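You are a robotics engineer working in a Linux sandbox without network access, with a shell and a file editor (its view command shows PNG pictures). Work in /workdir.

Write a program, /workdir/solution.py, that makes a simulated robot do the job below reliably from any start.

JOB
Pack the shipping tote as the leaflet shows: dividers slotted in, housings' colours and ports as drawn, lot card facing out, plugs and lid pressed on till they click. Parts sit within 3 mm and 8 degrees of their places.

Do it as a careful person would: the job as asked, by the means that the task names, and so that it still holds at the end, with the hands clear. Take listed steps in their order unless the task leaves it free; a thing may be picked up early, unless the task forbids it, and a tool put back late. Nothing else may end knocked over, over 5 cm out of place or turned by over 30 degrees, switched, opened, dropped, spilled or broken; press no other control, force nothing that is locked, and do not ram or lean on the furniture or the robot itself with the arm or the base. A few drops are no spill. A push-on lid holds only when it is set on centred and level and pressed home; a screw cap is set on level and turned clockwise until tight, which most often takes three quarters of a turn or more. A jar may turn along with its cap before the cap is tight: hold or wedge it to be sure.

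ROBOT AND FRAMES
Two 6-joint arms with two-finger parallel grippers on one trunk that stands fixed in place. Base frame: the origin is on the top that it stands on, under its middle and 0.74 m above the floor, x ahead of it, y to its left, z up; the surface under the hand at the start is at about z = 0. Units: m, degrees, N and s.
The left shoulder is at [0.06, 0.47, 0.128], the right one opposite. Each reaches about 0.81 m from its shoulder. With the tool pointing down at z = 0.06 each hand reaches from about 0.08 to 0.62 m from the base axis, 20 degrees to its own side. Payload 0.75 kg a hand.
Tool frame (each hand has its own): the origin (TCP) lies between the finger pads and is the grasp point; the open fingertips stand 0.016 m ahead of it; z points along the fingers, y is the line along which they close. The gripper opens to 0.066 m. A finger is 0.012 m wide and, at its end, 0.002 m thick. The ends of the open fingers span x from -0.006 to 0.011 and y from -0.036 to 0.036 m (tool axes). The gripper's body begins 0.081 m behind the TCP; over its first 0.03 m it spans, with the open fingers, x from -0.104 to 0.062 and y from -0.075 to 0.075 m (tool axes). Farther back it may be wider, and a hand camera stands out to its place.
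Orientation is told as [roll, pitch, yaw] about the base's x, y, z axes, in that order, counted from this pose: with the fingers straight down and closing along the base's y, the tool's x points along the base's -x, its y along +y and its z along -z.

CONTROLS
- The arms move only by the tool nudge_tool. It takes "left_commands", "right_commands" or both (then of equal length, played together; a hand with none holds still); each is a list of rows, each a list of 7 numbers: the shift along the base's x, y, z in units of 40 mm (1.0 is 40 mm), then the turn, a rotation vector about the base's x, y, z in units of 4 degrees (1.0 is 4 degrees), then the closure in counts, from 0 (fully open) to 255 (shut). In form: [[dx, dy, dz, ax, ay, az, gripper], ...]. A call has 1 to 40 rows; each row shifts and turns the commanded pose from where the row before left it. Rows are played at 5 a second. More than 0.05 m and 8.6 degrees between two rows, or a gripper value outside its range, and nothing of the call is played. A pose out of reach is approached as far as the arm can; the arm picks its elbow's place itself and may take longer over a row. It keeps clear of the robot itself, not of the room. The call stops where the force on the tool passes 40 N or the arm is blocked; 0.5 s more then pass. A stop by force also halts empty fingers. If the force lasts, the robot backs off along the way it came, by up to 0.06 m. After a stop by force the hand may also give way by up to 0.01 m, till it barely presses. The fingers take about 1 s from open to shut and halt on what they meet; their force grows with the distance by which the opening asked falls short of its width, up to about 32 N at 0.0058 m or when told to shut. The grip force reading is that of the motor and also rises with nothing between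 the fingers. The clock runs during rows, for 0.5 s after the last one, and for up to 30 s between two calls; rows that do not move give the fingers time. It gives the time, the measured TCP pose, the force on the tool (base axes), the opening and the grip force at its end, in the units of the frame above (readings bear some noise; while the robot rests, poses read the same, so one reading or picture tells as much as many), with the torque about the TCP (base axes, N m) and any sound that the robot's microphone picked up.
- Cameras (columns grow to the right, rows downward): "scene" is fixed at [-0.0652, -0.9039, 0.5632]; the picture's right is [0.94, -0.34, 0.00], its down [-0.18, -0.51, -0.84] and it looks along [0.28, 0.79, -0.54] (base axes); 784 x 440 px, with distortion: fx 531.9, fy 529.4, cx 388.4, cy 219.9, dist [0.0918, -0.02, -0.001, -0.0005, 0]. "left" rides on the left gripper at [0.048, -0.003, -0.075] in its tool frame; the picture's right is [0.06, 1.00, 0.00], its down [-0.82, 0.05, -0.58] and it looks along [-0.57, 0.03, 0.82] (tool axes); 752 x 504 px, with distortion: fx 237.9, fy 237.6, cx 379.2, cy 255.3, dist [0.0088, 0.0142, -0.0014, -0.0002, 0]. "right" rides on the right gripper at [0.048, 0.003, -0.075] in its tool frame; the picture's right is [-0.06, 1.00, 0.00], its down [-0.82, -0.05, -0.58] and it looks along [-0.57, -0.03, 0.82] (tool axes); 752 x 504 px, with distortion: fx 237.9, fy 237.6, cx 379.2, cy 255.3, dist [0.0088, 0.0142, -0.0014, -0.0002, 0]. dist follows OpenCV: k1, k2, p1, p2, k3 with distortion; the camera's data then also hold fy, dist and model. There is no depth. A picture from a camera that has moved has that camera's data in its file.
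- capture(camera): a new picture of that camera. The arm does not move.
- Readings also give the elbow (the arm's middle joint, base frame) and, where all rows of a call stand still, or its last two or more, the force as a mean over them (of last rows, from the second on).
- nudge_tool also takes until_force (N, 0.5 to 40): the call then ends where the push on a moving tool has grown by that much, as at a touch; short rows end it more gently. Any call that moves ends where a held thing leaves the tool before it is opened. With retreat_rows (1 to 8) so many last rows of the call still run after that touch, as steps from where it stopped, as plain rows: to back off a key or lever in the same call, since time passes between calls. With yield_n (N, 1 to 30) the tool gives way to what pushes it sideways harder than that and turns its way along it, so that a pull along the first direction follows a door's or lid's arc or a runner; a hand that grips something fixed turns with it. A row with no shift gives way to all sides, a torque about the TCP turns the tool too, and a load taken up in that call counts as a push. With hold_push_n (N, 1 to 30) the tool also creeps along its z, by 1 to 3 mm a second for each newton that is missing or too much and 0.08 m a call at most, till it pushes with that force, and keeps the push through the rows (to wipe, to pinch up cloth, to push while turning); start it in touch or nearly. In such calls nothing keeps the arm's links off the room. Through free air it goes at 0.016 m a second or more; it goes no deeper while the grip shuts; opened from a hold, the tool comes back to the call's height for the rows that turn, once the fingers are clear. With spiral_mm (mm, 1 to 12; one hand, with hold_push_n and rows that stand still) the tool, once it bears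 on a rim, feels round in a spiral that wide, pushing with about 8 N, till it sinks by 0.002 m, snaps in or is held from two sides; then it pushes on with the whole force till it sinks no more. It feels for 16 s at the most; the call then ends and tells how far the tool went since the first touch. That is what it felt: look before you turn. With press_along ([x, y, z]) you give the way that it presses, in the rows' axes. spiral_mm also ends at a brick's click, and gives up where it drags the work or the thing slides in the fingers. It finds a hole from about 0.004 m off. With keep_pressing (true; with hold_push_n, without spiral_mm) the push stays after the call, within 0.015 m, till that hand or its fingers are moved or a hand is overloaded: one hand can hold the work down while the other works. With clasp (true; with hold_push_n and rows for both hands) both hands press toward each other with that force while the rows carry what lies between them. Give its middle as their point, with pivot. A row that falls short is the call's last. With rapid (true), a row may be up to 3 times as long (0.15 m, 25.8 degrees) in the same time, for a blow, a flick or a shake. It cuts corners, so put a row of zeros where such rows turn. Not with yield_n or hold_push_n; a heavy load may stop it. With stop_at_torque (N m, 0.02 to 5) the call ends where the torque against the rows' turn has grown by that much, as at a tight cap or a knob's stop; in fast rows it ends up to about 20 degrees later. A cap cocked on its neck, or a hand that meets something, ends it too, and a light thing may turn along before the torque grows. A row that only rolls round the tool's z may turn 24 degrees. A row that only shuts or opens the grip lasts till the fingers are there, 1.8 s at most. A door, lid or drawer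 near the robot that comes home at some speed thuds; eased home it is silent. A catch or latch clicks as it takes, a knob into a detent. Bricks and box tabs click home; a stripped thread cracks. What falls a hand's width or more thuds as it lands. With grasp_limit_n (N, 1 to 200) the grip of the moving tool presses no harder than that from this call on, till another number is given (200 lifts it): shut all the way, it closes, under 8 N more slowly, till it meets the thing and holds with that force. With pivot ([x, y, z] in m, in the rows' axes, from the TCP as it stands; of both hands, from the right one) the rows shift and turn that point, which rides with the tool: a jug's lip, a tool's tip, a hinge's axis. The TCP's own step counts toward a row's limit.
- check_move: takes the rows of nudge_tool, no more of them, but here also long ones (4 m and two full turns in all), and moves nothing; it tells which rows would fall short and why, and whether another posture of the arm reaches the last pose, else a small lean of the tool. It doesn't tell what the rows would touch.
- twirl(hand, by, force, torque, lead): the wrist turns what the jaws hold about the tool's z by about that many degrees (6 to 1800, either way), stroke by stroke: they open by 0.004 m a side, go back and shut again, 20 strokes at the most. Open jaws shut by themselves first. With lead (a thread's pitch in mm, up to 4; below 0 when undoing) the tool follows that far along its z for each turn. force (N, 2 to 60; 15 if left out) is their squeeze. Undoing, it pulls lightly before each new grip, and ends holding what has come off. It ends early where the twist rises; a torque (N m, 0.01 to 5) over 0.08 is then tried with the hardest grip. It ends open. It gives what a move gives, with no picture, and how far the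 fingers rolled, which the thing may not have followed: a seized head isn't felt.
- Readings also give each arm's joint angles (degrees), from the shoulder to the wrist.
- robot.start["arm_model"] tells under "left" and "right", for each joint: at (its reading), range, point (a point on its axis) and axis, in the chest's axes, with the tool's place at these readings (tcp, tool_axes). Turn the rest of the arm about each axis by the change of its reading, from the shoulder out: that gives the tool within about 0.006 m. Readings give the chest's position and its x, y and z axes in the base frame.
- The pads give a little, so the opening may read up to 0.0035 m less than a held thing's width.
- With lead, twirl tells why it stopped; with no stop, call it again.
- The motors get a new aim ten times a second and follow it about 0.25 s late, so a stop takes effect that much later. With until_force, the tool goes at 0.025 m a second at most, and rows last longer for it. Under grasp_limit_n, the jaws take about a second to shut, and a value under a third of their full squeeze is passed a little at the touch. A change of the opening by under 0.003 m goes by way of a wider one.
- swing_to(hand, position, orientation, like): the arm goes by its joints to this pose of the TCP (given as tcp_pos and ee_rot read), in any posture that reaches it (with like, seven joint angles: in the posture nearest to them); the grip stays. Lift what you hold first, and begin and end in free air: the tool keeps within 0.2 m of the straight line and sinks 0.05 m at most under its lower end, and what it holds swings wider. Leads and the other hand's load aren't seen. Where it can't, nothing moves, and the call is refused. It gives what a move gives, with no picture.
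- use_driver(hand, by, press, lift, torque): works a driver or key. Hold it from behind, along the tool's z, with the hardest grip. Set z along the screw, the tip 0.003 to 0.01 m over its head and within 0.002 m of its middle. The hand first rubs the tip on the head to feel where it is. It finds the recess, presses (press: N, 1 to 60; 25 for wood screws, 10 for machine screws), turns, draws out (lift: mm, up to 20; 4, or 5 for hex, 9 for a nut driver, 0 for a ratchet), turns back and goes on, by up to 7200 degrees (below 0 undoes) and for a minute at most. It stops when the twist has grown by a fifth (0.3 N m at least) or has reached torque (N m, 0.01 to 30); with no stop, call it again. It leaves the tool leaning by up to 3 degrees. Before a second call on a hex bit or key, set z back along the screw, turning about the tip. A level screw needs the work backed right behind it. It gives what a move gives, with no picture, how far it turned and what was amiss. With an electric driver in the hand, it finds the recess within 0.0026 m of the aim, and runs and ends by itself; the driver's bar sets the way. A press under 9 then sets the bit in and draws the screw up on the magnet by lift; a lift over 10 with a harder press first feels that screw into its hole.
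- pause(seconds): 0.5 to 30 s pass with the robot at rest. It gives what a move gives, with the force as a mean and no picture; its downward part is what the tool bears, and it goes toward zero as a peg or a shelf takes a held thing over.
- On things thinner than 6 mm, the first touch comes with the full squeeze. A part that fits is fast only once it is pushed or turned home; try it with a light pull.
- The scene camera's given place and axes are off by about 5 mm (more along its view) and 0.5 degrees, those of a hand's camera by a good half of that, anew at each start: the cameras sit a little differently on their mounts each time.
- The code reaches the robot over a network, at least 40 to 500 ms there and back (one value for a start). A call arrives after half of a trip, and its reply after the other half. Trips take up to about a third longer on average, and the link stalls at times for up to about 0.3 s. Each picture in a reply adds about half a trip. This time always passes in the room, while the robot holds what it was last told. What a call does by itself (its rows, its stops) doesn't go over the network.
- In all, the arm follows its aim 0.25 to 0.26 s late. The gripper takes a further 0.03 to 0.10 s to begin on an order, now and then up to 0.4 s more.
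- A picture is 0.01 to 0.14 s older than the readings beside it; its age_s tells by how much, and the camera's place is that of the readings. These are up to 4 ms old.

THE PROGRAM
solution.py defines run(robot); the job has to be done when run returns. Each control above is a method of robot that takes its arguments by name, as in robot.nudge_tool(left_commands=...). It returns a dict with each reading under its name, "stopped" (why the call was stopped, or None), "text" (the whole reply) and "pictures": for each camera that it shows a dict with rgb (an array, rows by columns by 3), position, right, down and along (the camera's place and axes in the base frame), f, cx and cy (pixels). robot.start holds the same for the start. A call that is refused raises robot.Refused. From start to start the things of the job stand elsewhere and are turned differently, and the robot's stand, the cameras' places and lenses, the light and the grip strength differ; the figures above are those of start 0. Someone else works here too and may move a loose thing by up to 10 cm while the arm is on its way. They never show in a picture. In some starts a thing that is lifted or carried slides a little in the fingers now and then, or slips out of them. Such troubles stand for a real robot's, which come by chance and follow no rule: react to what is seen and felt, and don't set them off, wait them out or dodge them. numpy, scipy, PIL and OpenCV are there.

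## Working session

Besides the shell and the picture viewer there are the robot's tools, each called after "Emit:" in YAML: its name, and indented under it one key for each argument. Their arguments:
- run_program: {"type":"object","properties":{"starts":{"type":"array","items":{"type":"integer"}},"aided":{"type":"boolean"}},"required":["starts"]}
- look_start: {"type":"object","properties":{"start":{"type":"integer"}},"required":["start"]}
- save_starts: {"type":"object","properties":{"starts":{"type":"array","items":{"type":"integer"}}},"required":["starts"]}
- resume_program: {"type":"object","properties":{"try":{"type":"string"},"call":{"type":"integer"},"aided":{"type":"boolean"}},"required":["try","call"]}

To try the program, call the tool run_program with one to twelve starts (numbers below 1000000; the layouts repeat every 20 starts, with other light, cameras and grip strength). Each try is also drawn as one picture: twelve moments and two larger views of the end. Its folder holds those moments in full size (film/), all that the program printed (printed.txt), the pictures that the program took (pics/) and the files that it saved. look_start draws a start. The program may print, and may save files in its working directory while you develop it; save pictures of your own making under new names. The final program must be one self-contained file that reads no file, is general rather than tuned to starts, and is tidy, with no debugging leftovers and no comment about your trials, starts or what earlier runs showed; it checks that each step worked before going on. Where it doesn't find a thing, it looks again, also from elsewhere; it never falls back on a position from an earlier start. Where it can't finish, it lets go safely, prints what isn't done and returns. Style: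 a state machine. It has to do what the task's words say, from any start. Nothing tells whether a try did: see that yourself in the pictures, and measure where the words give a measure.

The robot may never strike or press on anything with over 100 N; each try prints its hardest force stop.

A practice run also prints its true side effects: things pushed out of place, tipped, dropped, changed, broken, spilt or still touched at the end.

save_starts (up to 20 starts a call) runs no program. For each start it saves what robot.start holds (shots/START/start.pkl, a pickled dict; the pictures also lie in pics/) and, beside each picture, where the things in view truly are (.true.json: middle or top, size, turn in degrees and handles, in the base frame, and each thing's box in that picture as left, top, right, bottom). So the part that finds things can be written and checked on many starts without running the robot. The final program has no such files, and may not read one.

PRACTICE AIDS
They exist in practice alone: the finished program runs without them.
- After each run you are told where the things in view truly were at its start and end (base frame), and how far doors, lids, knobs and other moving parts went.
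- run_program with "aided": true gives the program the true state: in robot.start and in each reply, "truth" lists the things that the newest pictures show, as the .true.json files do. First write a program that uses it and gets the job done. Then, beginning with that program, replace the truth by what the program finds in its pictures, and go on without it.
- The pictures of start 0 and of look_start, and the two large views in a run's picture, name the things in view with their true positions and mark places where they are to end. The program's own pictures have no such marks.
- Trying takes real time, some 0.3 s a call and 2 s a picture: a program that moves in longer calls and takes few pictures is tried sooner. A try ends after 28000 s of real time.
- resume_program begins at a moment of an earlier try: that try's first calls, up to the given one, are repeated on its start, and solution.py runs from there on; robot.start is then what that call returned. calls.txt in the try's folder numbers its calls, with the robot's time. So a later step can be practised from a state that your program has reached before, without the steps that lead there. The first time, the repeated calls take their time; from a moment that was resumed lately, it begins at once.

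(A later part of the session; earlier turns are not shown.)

View /workdir/v/m1.png

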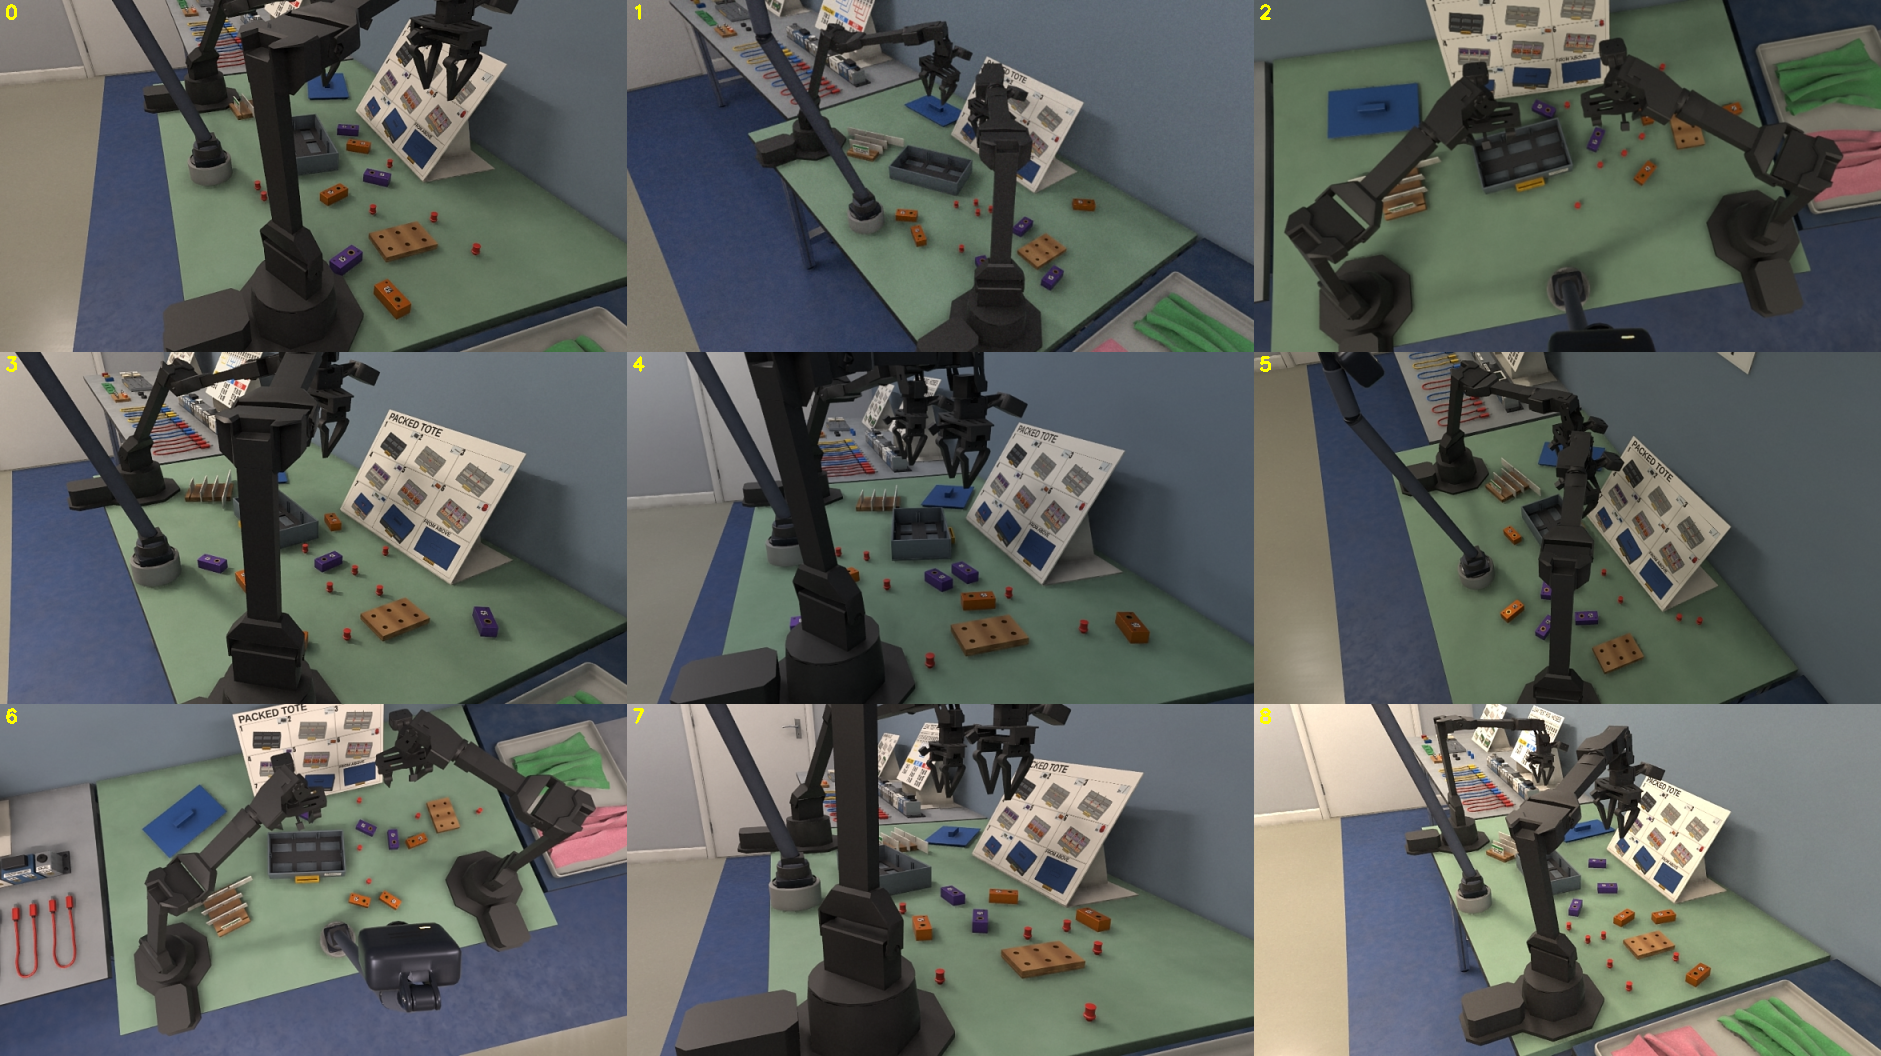

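View /workdir/v/m2.png

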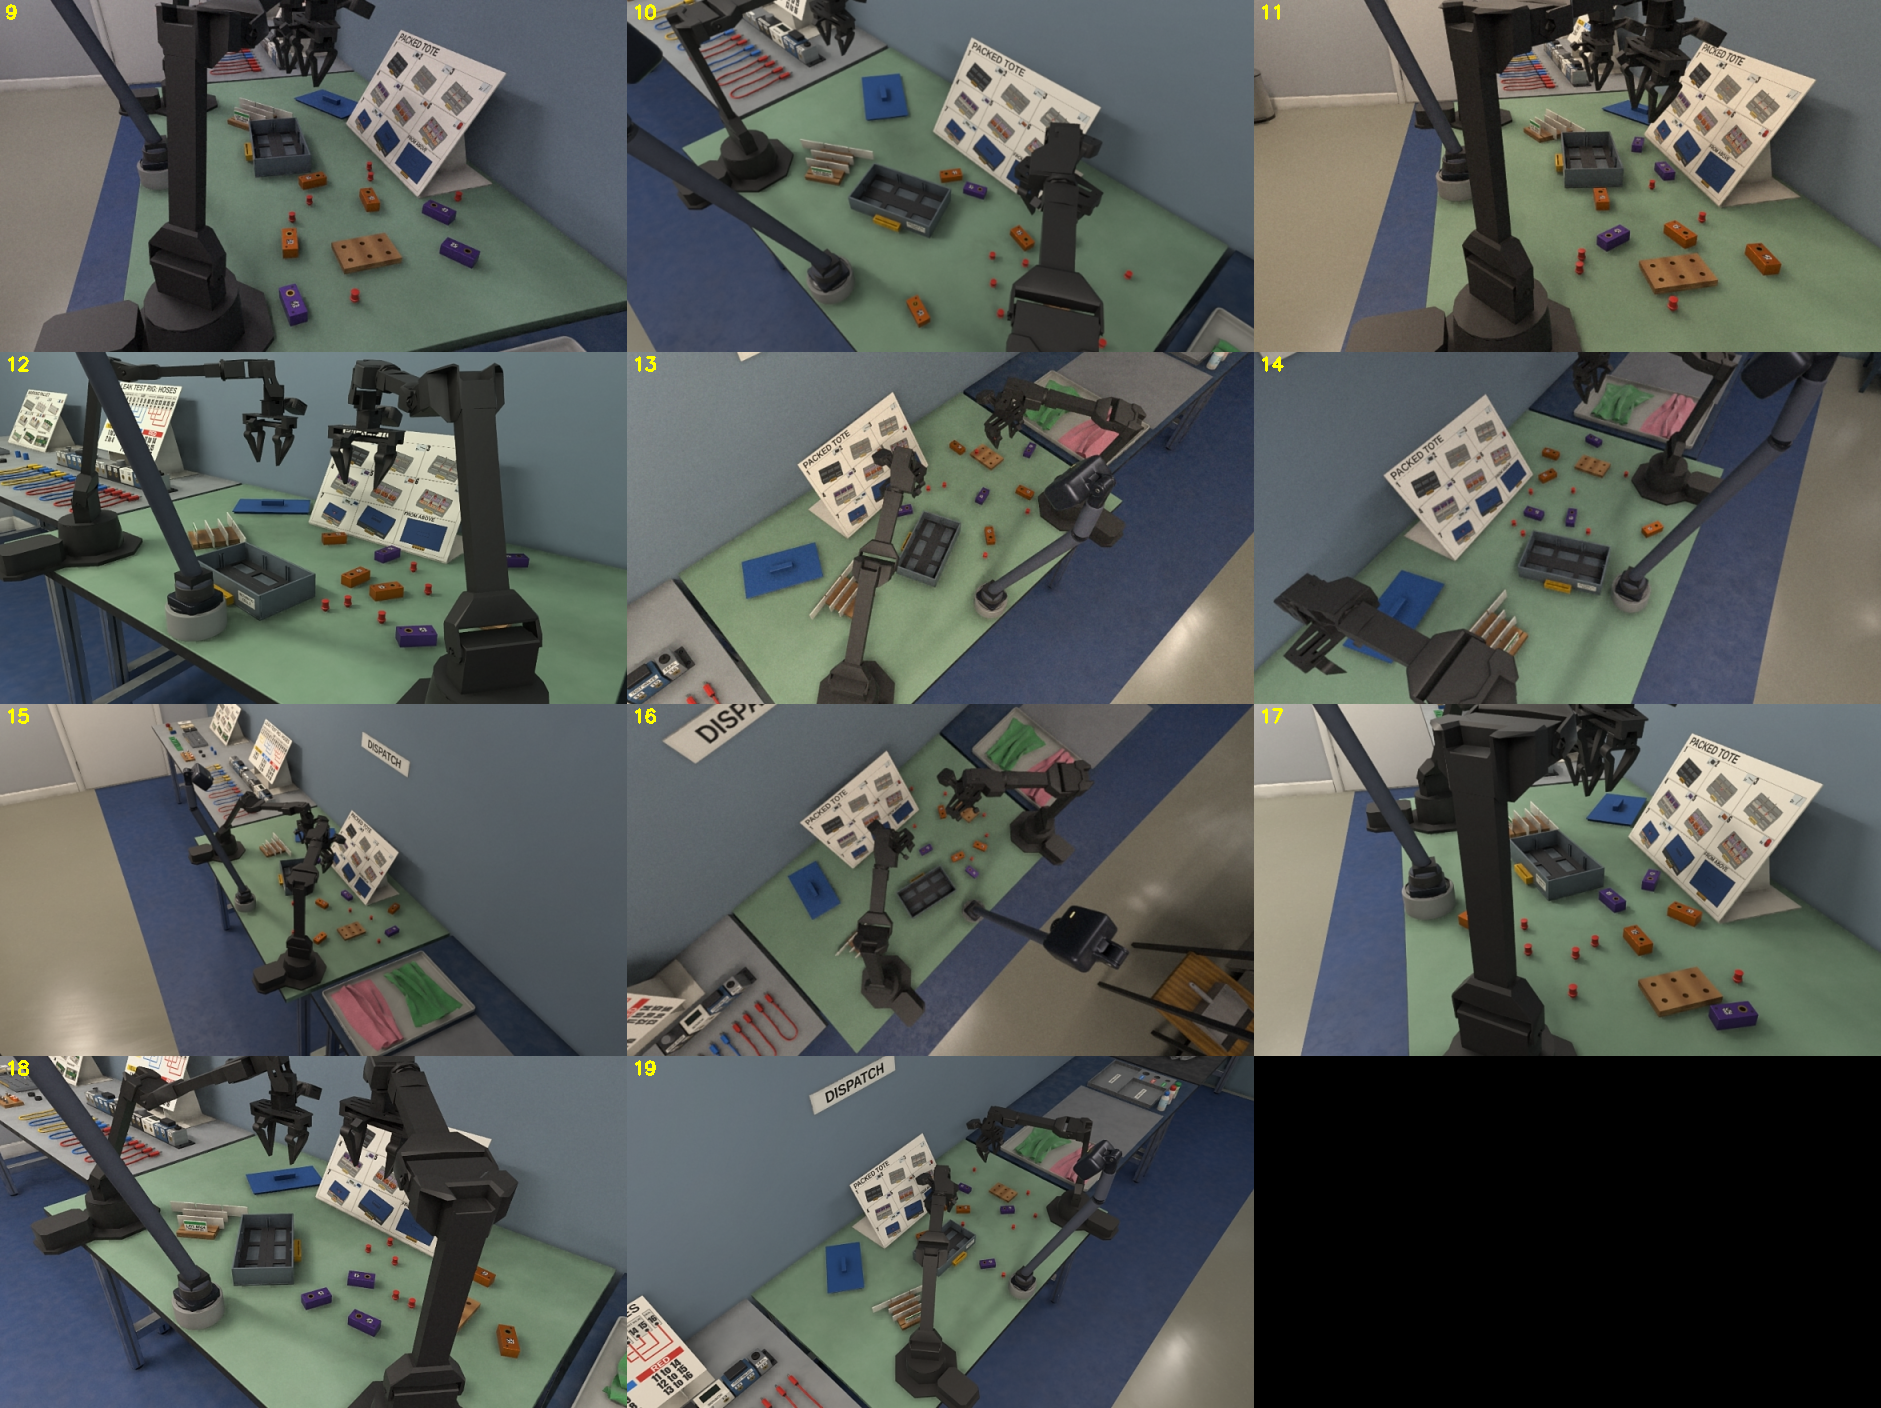

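```bash
cd /workdir && python3 - <<'E'
import pickle,numpy as np
np.set_printoptions(precision=4,suppress=True)
for s in range(20):
    d=pickle.load(open(f'shots/{s}/start.pkl','rb'))
    p=d['pictures']
    from scipy.spatial.transform import Rotation as R
    out=[]
    for h in ['left','right']:
        Rm=R.from_euler('xyz',d[h+'_ee_rot'],degrees=True).as_matrix()@np.diag([-1,1,-1])
        c=p[h]
        out.append((Rm.T@(c['position']-d[h+'_tcp_pos']),Rm.T@c['along']))
    print(s,d['left_tcp_pos'],d['right_tcp_pos'],d['left_ee_rot'],p['left']['rgb'].shape,p['left']['f'],p['right']['f'],p['left']['dist'][:2],p['scene']['rgb'].shape,p['scene']['f'],d['arm_model']['left']['point'][0],d['chest position'])
    print('     ',out)
E
python3 -c "
from mont import *
ims=[cv2.imread(f'shots/{i}/pics/000_left.png')[::-1,::-1] for i in range(0,12)]
mont(ims,3,'v/m1.png',0.8,list(range(12)))
"
```

```text
0 [0.2884, 0.006, 0.2162] [0.3617, -0.3427, 0.3006] [0.9, 0.5, -0.2] (504, 752, 3) 237.9 237.9 [0.0088 0.0142] (440, 784, 3) 531.9 [0.06, 0.47, -0.048] [-0.0, -0.0001, 0.1279]
      [(array([ 0.0477, -0.0021, -0.0757]), array([-0.5748,  0.0344,  0.8175])), (array([ 0.0476,  0.0043, -0.0757]), array([-0.5747, -0.0347,  0.8176]))]
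1 [0.3346, 0.1103, 0.2495] [0.3252, -0.1351, 0.2178] [0.7, 0.7, -0.3] (504, 752, 3) 237.9 237.9 [0.0088 0.0142] (440, 784, 3) 580.8 [0.06, 0.47, -0.048] [0.0001, -0.0, 0.128]
      [(array([ 0.0476, -0.0034, -0.0757]), array([-0.5753,  0.0352,  0.8173])), (array([ 0.0481,  0.0011, -0.0757]), array([-0.5752, -0.0335,  0.8174]))]
2 [0.3333, 0.1145, 0.2165] [0.3129, -0.1624, 0.2623] [0.7, 0.5, -0.2] (504, 752, 3) 237.9 237.9 [0.0088 0.0142] (440, 784, 3) 580.8 [0.06, 0.47, -0.048] [-0.0001, -0.0001, 0.1282]
      [(array([ 0.047 , -0.0029, -0.0756]), array([-0.5752,  0.0345,  0.8172])), (array([ 0.0461,  0.0016, -0.075 ]), array([-0.5751, -0.0339,  0.8174]))]
3 [0.3481, 0.0527, 0.2154] [0.2888, -0.2035, 0.3122] [0.7, 0.6, -0.3] (504, 752, 3) 237.9 237.9 [0.0088 0.0142] (440, 784, 3) 580.8 [0.06, 0.47, -0.048] [0.0001, 0.0002, 0.128]
      [(array([ 0.048 , -0.0034, -0.0756]), array([-0.5728,  0.035 ,  0.819 ])), (array([ 0.0489,  0.0024, -0.0759]), array([-0.5737, -0.0341,  0.8183]))]
4 [0.2881, 0.0142, 0.2163] [0.3135, -0.2765, 0.24] [0.9, 0.5, -0.3] (504, 752, 3) 237.9 237.9 [0.0088 0.0142] (440, 784, 3) 562.6 [0.06, 0.47, -0.048] [-0.0001, 0.0001, 0.1279]
      [(array([ 0.0475, -0.0023, -0.0756]), array([-0.5754,  0.0338,  0.8171])), (array([ 0.0468,  0.0045, -0.0758]), array([-0.5743, -0.0343,  0.8178]))]
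5 [0.3327, 0.1161, 0.2176] [0.2771, -0.08, 0.2539] [0.8, 0.5, -0.2] (504, 752, 3) 237.9 237.9 [0.0088 0.0142] (440, 784, 3) 580.8 [0.06, 0.47, -0.048] [-0.0, -0.0002, 0.1279]
      [(array([ 0.0474, -0.0031, -0.0754]), array([-0.5731,  0.0359,  0.8186])), (array([ 0.0487,  0.0022, -0.0756]), array([-0.574 , -0.033 ,  0.8183]))]
6 [0.2826, 0.056, 0.2651] [0.337, -0.2462, 0.2431] [0.8, 0.4, -0.2] (504, 752, 3) 237.9 237.9 [0.0088 0.0142] (440, 784, 3) 473.6 [0.06, 0.47, -0.048] [0.0001, -0.0002, 0.128]
      [(array([ 0.048 , -0.0027, -0.0756]), array([-0.5738,  0.0339,  0.8184])), (array([ 0.0482,  0.0039, -0.0758]), array([-0.5738, -0.0361,  0.8181]))]
7 [0.3467, 0.0657, 0.2164] [0.3455, -0.2343, 0.2586] [0.8, 0.5, -0.2] (504, 752, 3) 237.9 237.9 [0.0088 0.0142] (440, 784, 3) 580.8 [0.06, 0.47, -0.048] [0.0001, -0.0, 0.128]
      [(array([ 0.0473, -0.0032, -0.0754]), array([-0.5737,  0.032 ,  0.8184])), (array([ 0.0483,  0.0016, -0.0747]), array([-0.5741, -0.0364,  0.8181]))]
8 [0.3957, 0.4704, 0.2036] [0.2775, -0.3126, 0.3172] [-0.1, 0.7, 0.0] (504, 752, 3) 237.9 237.9 [0.0088 0.0142] (440, 784, 3) 580.8 [0.06, 0.47, -0.048] [-0.0, 0.0, 0.128]
      [(array([ 0.0475, -0.003 , -0.0755]), array([-0.5749,  0.0337,  0.8176])), (array([ 0.047 ,  0.0017, -0.0758]), array([-0.5744, -0.0358,  0.8178]))]
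9 [0.3334, 0.114, 0.2176] [0.3215, -0.1456, 0.272] [0.7, 0.6, -0.3] (504, 752, 3) 237.9 237.9 [0.0088 0.0142] (440, 784, 3) 515.8 [0.06, 0.47, -0.048] [0.0001, -0.0, 0.1278]
      [(array([ 0.048 , -0.0023, -0.0755]), array([-0.5732,  0.0338,  0.8188])), (array([ 0.0477,  0.0045, -0.0759]), array([-0.5729, -0.0347,  0.8189]))]
10 [0.3963, 0.4694, 0.2478] [0.3229, -0.3107, 0.2532] [0.1, 0.7, 0.0] (504, 752, 3) 237.9 237.9 [0.0088 0.0142] (440, 784, 3) 541.7 [0.06, 0.47, -0.048] [0.0001, 0.0, 0.1279]
      [(array([ 0.0481, -0.0028, -0.0758]), array([-0.5732,  0.0324,  0.8186])), (array([ 0.0492,  0.0034, -0.0757]), array([-0.5732, -0.0364,  0.8187]))]
11 [0.3392, 0.0959, 0.2161] [0.3368, -0.248, 0.2572] [0.7, 0.5, -0.2] (504, 752, 3) 237.9 237.9 [0.0088 0.0142] (440, 784, 3) 548.7 [0.06, 0.47, -0.048] [0.0001, -0.0001, 0.128]
      [(array([ 0.0481, -0.003 , -0.0755]), array([-0.5743,  0.0332,  0.818 ])), (array([ 0.0489,  0.0032, -0.0756]), array([-0.575 , -0.0363,  0.8173]))]
12 [0.3742, 0.183, 0.2173] [0.337, -0.1039, 0.2167] [0.6, 0.7, -0.3] (504, 752, 3) 237.9 237.9 [0.0088 0.0142] (440, 784, 3) 580.8 [0.06, 0.47, -0.048] [-0.0001, -0.0001, 0.128]
      [(array([ 0.0469, -0.0028, -0.0757]), array([-0.5728,  0.0338,  0.819 ])), (array([ 0.0462,  0.0022, -0.0758]), array([-0.5735, -0.035 ,  0.8186]))]
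13 [0.3518, 0.0286, 0.2163] [0.2992, -0.3516, 0.2423] [0.8, 0.5, -0.2] (504, 752, 3) 237.9 237.9 [0.0088 0.0142] (440, 784, 3) 580.8 [0.06, 0.47, -0.048] [0.0001, 0.0, 0.128]
      [(array([ 0.0479, -0.0025, -0.0755]), array([-0.573 ,  0.033 ,  0.8189])), (array([ 0.0483,  0.004 , -0.0761]), array([-0.5739, -0.0361,  0.8181]))]
14 [0.3952, 0.4695, 0.203] [0.3108, -0.3812, 0.3179] [0.1, 0.8, 0.0] (504, 752, 3) 237.9 237.9 [0.0088 0.0142] (440, 784, 3) 502.1 [0.06, 0.47, -0.048] [-0.0001, -0.0001, 0.128]
      [(array([ 0.047 , -0.0025, -0.0757]), array([-0.5734,  0.0356,  0.8185])), (array([ 0.0457,  0.0029, -0.0758]), array([-0.5732, -0.0341,  0.8187]))]
15 [0.348, 0.0552, 0.2165] [0.2972, -0.1908, 0.2635] [0.8, 0.6, -0.3] (504, 752, 3) 237.9 237.9 [0.0088 0.0142] (440, 784, 3) 580.8 [0.06, 0.47, -0.048] [-0.0001, 0.0002, 0.128]
      [(array([ 0.0476, -0.0024, -0.0755]), array([-0.5741,  0.0338,  0.8181])), (array([ 0.0466,  0.004 , -0.0759]), array([-0.5729, -0.0354,  0.8189]))]
16 [0.3466, 0.0622, 0.217] [0.2912, -0.2001, 0.2779] [0.7, 0.5, -0.2] (504, 752, 3) 237.9 237.9 [0.0088 0.0142] (440, 784, 3) 312.0 [0.06, 0.47, -0.048] [0.0001, 0.0001, 0.1279]
      [(array([ 0.0472, -0.0024, -0.0757]), array([-0.5741,  0.0346,  0.818 ])), (array([ 0.0458,  0.0035, -0.0757]), array([-0.5748, -0.0331,  0.8175]))]
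17 [0.3468, 0.0603, 0.2164] [0.2908, -0.2009, 0.3105] [0.8, 0.6, -0.3] (504, 752, 3) 237.9 237.9 [0.0088 0.0142] (440, 784, 3) 573.0 [0.06, 0.47, -0.048] [-0.0, -0.0002, 0.128]
      [(array([ 0.0472, -0.0028, -0.0757]), array([-0.5741,  0.034 ,  0.8181])), (array([ 0.046 ,  0.0024, -0.0761]), array([-0.5734, -0.0354,  0.8185]))]
18 [0.2854, 0.0421, 0.2596] [0.2795, -0.217, 0.3146] [0.8, 0.4, -0.2] (504, 752, 3) 237.9 237.9 [0.0088 0.0142] (440, 784, 3) 537.8 [0.06, 0.47, -0.048] [-0.0, 0.0, 0.1279]
      [(array([ 0.0475, -0.0024, -0.0756]), array([-0.5736,  0.0358,  0.8184])), (array([ 0.0464,  0.004 , -0.0758]), array([-0.5735, -0.0319,  0.8186]))]
19 [0.3488, 0.0514, 0.2152] [0.4194, -0.3294, 0.2179] [0.8, 0.5, -0.2] (504, 752, 3) 237.9 237.9 [0.0088 0.0142] (440, 784, 3) 580.8 [0.06, 0.47, -0.048] [-0.0002, -0.0001, 0.1281]
      [(array([ 0.048 , -0.0026, -0.0756]), array([-0.5737,  0.0346,  0.8183])), (array([ 0.049 ,  0.004 , -0.0758]), array([-0.5735, -0.0342,  0.8186]))]
```

View /workdir/v/m1.png

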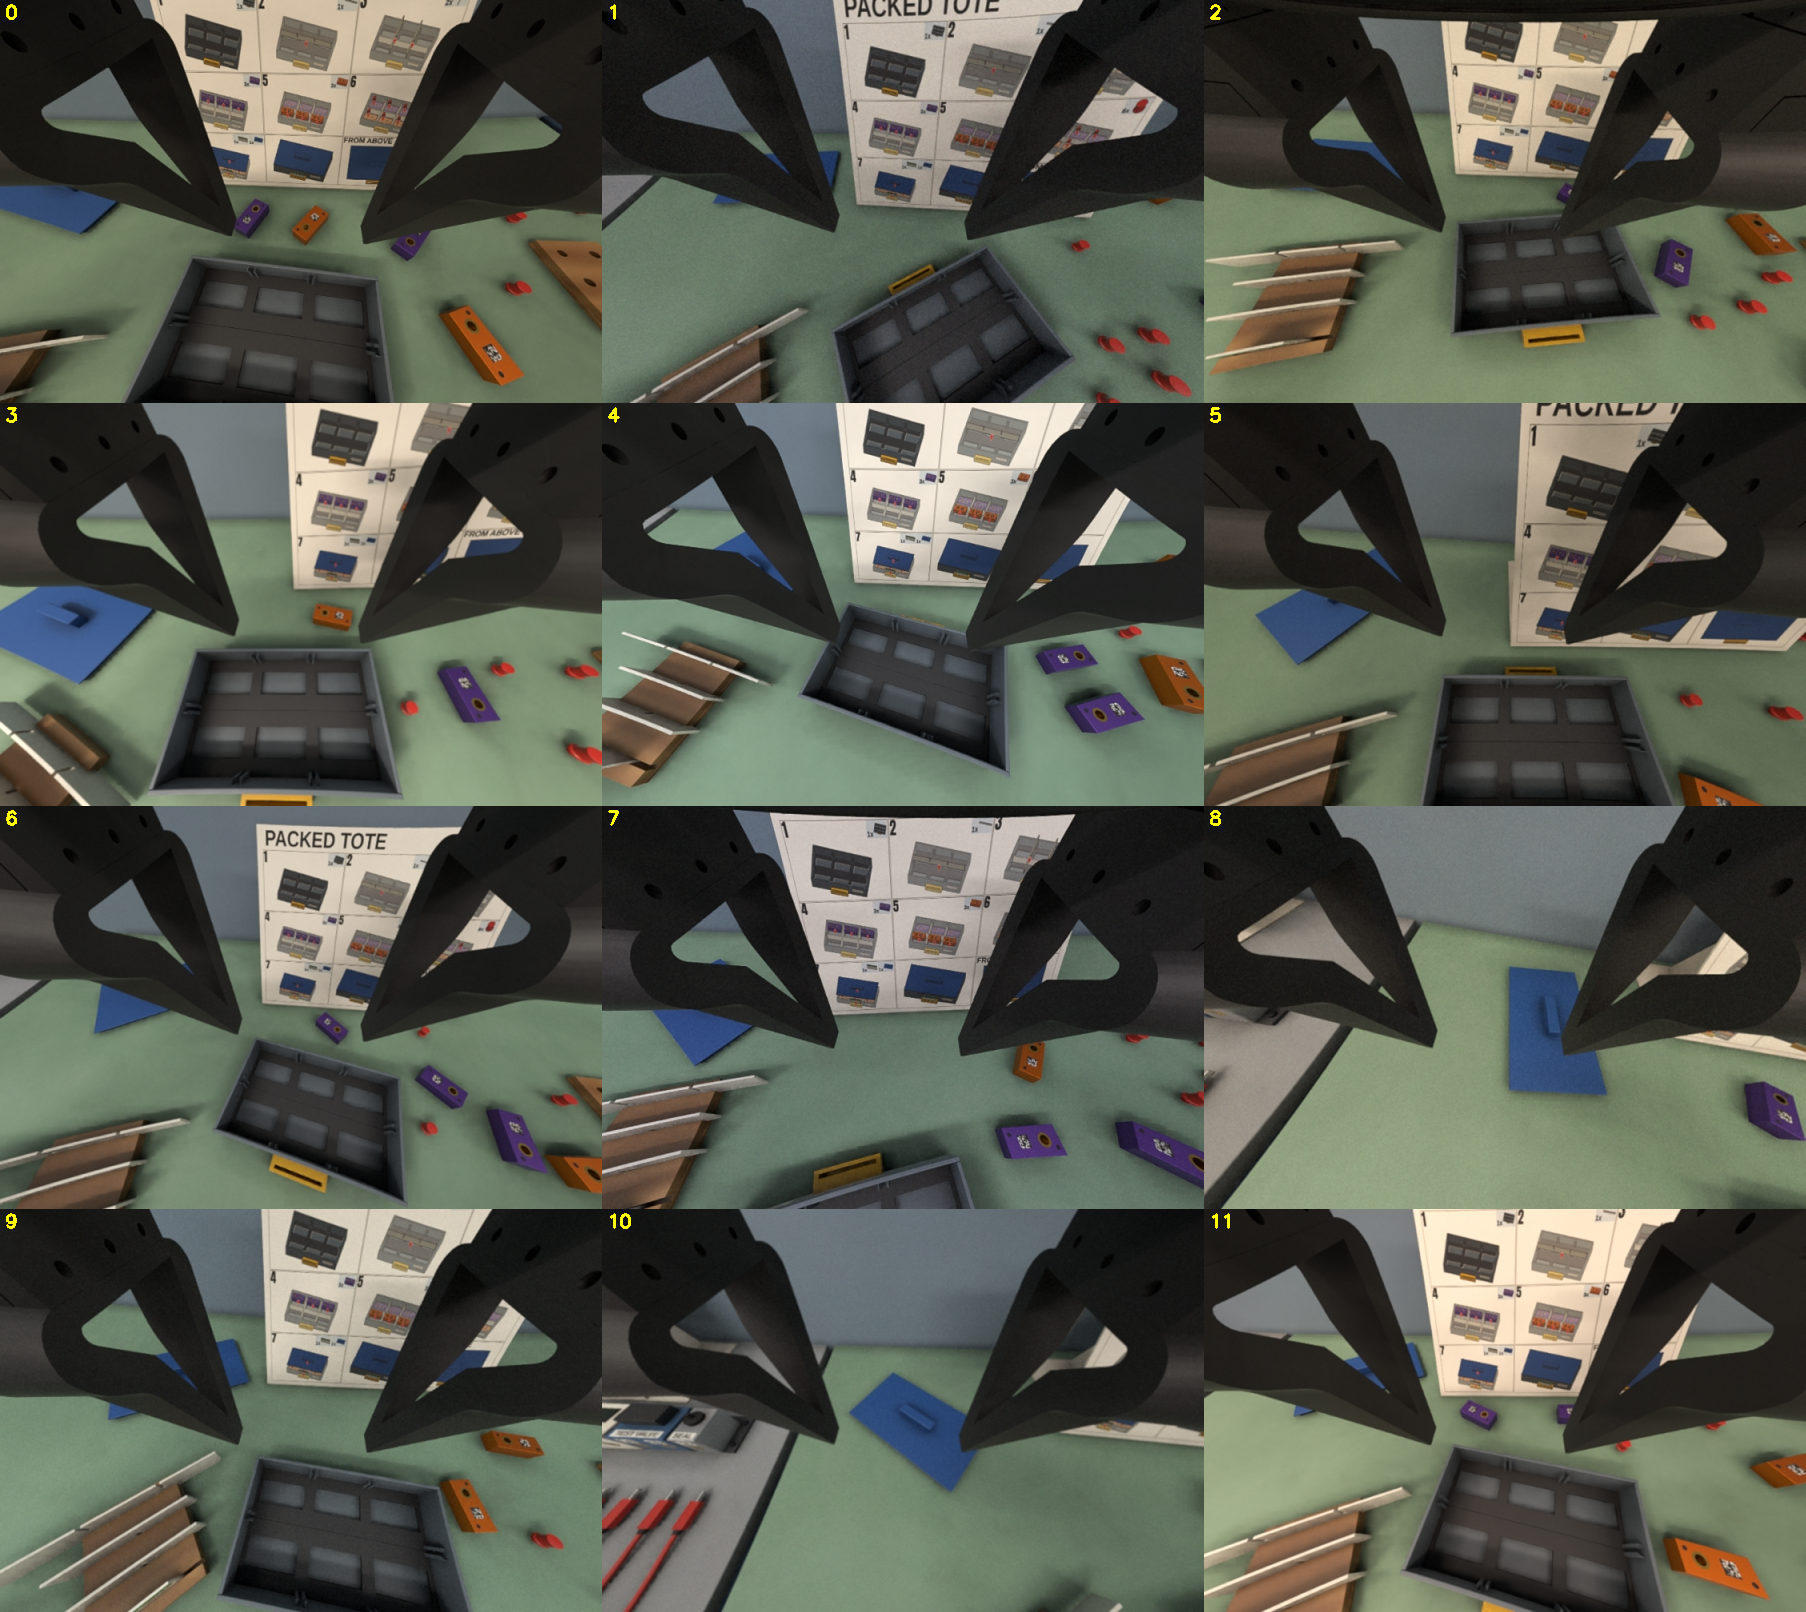

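```bash
cd /workdir && cat > solution.py <<'E'
import numpy as np, os, pickle, time, sys
from scipy.spatial.transform import Rotation as Rot
R0=np.diag([-1.,1,-1])
def rpy(r,p,y): return Rot.from_euler('xyz',[r,p,y],degrees=True).as_matrix()@R0
def run(robot):
    print(os.getcwd(), os.listdir('.'), dir(robot), sys.version)
    st={'r':robot.start}
    log=[]
    def pose(h):
        r=st['r']; return np.array(r[h+'_tcp_pos']), rpy(*r[h+'_ee_rot'])
    def nudge(h,rows,**k):
        t=time.time()
        r=robot.nudge_tool(**{h+'_commands':rows},**k); st['r']=r
        print('nudge',len(rows),'t',r['time_s'],r[h+'_tcp_pos'],r[h+'_ee_rot'],r[h+'_wrist_force'],r[h+'_joint angles'],r[h+'_width'],r['stopped'],list(r['pictures']),round(time.time()-t,2))
        return r
    def go(h,p,e,g=0):
        p0,Q0=pose(h); d=np.array(p)-p0; w=Rot.from_matrix(rpy(*e)@Q0.T).as_rotvec(degrees=True)
        n=int(max(1,np.ceil(np.linalg.norm(d)/0.03),np.ceil(np.linalg.norm(w)/8)))
        print('go',p,e)
        return nudge(h,[list(d/n/0.04)+list(w/n/4)+[g]]*n)
    def cap(c):
        t=time.time()
        r=robot.capture(camera=c); log.append(r); print('cap',c,list(r),round(time.time()-t,2)); return r
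    r=nudge('left',[[0,0,0,0,0,0,0]]); print(r['text']); print(list(r))
    for i in range(3): nudge('left',[[0,0,0,0,0,0,0]])
    for i in range(4): nudge('left',[[0,0,0.025,0,0,0,0]])
    for i in range(4): nudge('left',[[0.025,0,0,0,0,0,0]])
    r=cap('left'); print(r['text'])
    go('left',[0.42,0.0,0.25],[0,-50,0]); cap('left'); cap('scene')
    go('left',[0.48,-0.02,0.22],[0,-55,0]); cap('left')
    go('left',[0.48,0.07,0.22],[0,-55,0]); cap('left')
    go('left',[0.46,-0.1,0.22],[0,-55,0]); cap('left')
    go('left',[0.44,0.05,0.12],[0,-45,0]); cap('left')
    go('left',[0.30,0.04,0.15],[0,0,0]); cap('left')
    go('left',[0.30,0.04,0.09],[0,0,0]); cap('left')
    go('left',[0.22,0.04,0.09],[0,0,0]); cap('left')
    go('left',[0.22,0.04,0.09],[0,0,0],255); nudge('left',[[0,0,0,0,0,0,255]]);cap('left'); cap('scene')
    go('left',[0.22,0.10,0.09],[0,0,-90],0); cap('left')
    go('left',[0.2,0.30,0.1],[0,0,-90],0); cap('left')
    go('left',[0.2,0.30,0.1],[0,0,0],0); cap('left')
    go('left',[0.45,0.35,0.1],[0,0,0],0); cap('left'); cap('scene')
    pickle.dump(log,open('log.pkl','wb'))
E
```

```text
(no output)
```

Emit:
run_program:
  starts: [0]
  aided: true

```text
start 0: the program ran to its end; ended at 41 s after 43 calls; force stops 0; side effects: none; picture: runs/003_start0/film.png
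truly, at the start (base frame, m): shipping tote middle [0.234, 0.033, 0.025], turned -97.0 degrees; long divider middle [0.235, 0.339, 0.021], turned -86.0 degrees; short divider middle [0.201, 0.336, 0.021], turned -86.0 degrees; short divider middle [0.167, 0.334, 0.021], turned -86.0 degrees; lot card middle [0.133, 0.331, 0.025], turned -86.0 degrees; valve housing middle [0.399, 0.082, 0.011], turned 151.0 degrees; valve housing middle [0.183, -0.396, 0.011], turned -156.0 degrees; valve housing middle [0.362, -0.169, 0.011], turned -44.0 degrees; valve housing middle [0.218, -0.501, 0.011], turned 100.0 degrees; valve housing middle [0.386, -0.016, 0.011], turned -40.0 degrees; valve housing middle [0.241, -0.197, 0.011], turned -161.0 degrees; port plug middle [0.09, -0.103, 0.011], turned -152.0 degrees; port plug middle [0.297, -0.277, 0.011], turned -121.0 degrees; port plug middle [0.401, -0.343, 0.011], turned 80.0 degrees; port plug middle [0.42, -0.124, 0.011], turned 31.0 degrees; port plug middle [0.42, -0.451, 0.011], turned 146.0 degrees
truly, at the end (base frame, m): shipping tote middle [0.234, 0.033, 0.025], turned -97.0 degrees; short divider middle [0.167, 0.334, 0.021], turned -86.0 degrees; lot card middle [0.133, 0.331, 0.025], turned -86.0 degrees; valve housing middle [0.399, 0.082, 0.011], turned 151.0 degrees; valve housing middle [0.183, -0.396, 0.011], turned -156.0 degrees; valve housing middle [0.362, -0.169, 0.011], turned -44.0 degrees; valve housing middle [0.218, -0.501, 0.011], turned 100.0 degrees; valve housing middle [0.386, -0.016, 0.011], turned -40.0 degrees; valve housing middle [0.241, -0.197, 0.011], turned -161.0 degrees; port plug middle [0.09, -0.103, 0.011], turned -152.0 degrees; port plug middle [0.297, -0.277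, 0.011], turned -121.0 degrees; port plug middle [0.401, -0.343, 0.011], turned 80.0 degrees; port plug middle [0.42, -0.124, 0.011], turned 31.0 degrees; port plug middle [0.42, -0.451, 0.011], turned 146.0 degrees; port plug middle [0.093, -0.149, 0.011], turned 25.0 degrees; tote lid middle [0.474, 0.437, 0.014], turned -108.0 degrees
.3, -56.0, -0.1] [-0.6, 3.1, -0.3] [64.9, 55.6, 0.0, 17.0, -49.4, 80.1, 61.1] 0.066 None [] 0.8
cap left ['stopped', 'text', 'taken', 'truth', 'pictures'] 0.68
go [0.44, 0.05, 0.12] [0, -45, 0]
nudge 5 t 20.3 [0.4405, 0.0492, 0.1099] [1.4, -44.3, -0.6] [2.1, -4.1, 0.5] [60.4, 31.1, 0.0, 78.7, -47.6, 56.5, 82.9] 0.066 None [] 0.92
cap left ['stopped', 'text', 'taken', 'truth', 'pictures'] 0.63
go [0.3, 0.04, 0.15] [0, 0, 0]
nudge 6 t 22.5 [0.2991, 0.0418, 0.1559] [0.5, -0.5, 1.3] [-1.3, 1.2, -1.0] [61.1, 27.5, 0.0, 64.6, -0.6, 88.2, 62.4] 0.066 None [] 0.83
cap left ['stopped', 'text', 'taken', 'truth', 'pictures'] 0.7
go [0.3, 0.04, 0.09] [0, 0, 0]
nudge 3 t 24.0 [0.3001, 0.0384, 0.1022] [-1.4, -0.4, 0.3] [-0.5, -0.3, 1.5] [60.8, 28.5, 0.0, 73.3, 0.4, 76.8, 61.0] 0.066 None [] 0.58
cap left ['stopped', 'text', 'taken', 'truth', 'pictures'] 0.91
go [0.22, 0.04, 0.09] [0, 0, 0]
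nudge 3 t 25.5 [0.2186, 0.0401, 0.0782] [1.1, 0.5, -0.2] [2.0, -4.7, -0.6] [69.7, 24.6, 0.0, 84.4, 0.2, 72.2, 69.4] 0.066 None [] 0.59
cap left ['stopped', 'text', 'taken', 'truth', 'pictures'] 0.66
go [0.22, 0.04, 0.09] [0, 0, 0]
nudge 1 t 27.2 [0.2188, 0.0413, 0.09] [0.1, 0.0, 0.0] [1.9, -3.8, -0.8] [69.7, 23.0, 0.0, 84.8, 0.0, 72.4, 69.6] 0.0 None [] 0.6
nudge 1 t 28.1 [0.2188, 0.0414, 0.09] [0.1, 0.0, 0.0] [0.9, -3.6, -1.2] [69.7, 22.9, 0.0, 84.8, 0.0, 72.4, 69.6] 0.0 None [] 0.36
cap left ['stopped', 'text', 'taken', 'truth', 'pictures'] 0.68
cap scene ['stopped', 'text', 'taken', 'truth', 'pictures'] 0.65
go [0.22, 0.1, 0.09] [0, 0, -90]
nudge 12 t 31.7 [0.2229, 0.099, 0.093] [-2.7, 0.9, -89.7] [0.5, -3.4, -0.4] [65.3, 14.5, 0.0, 97.1, 2.2, 70.3, -25.1] 0.066 None [] 1.42
cap left ['stopped', 'text', 'taken', 'truth', 'pictures'] 1.21
go [0.2, 0.3, 0.1] [0, 0, -90]
nudge 7 t 34.1 [0.2002, 0.2986, 0.1072] [0.5, -1.2, -90.3] [1.2, -2.0, 0.0] [50.4, -22.0, 0.0, 135.9, 0.4, 64.9, -40.1] 0.066 None [] 0.98
cap left ['stopped', 'text', 'taken', 'truth', 'pictures'] 1.12
go [0.2, 0.3, 0.1] [0, 0, 0]
nudge 12 t 37.5 [0.1999, 0.3028, 0.1022] [0.8, 0.0, -0.4] [-0.2, 0.7, 0.0] [50.6, -20.9, 0.0, 136.1, -0.5, 65.4, 50.4] 0.066 None [] 1.44
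cap left ['stopped', 'text', 'taken', 'truth', 'pictures'] 0.8
go [0.45, 0.35, 0.1] [0, 0, 0]
nudge 9 t 40.2 [0.4454, 0.3494, 0.0956] [0.0, 0.4, 0.5] [-1.7, 1.1, -1.6] [17.3, 13.2, 0.0, 98.5, 0.2, 68.7, 17.7] 0.066 None [] 1.04
cap left ['stopped', 'text', 'taken', 'truth', 'pictures'] 0.94
cap scene ['stopped', 'text', 'taken', 'truth', 'pictures'] 0.74
```

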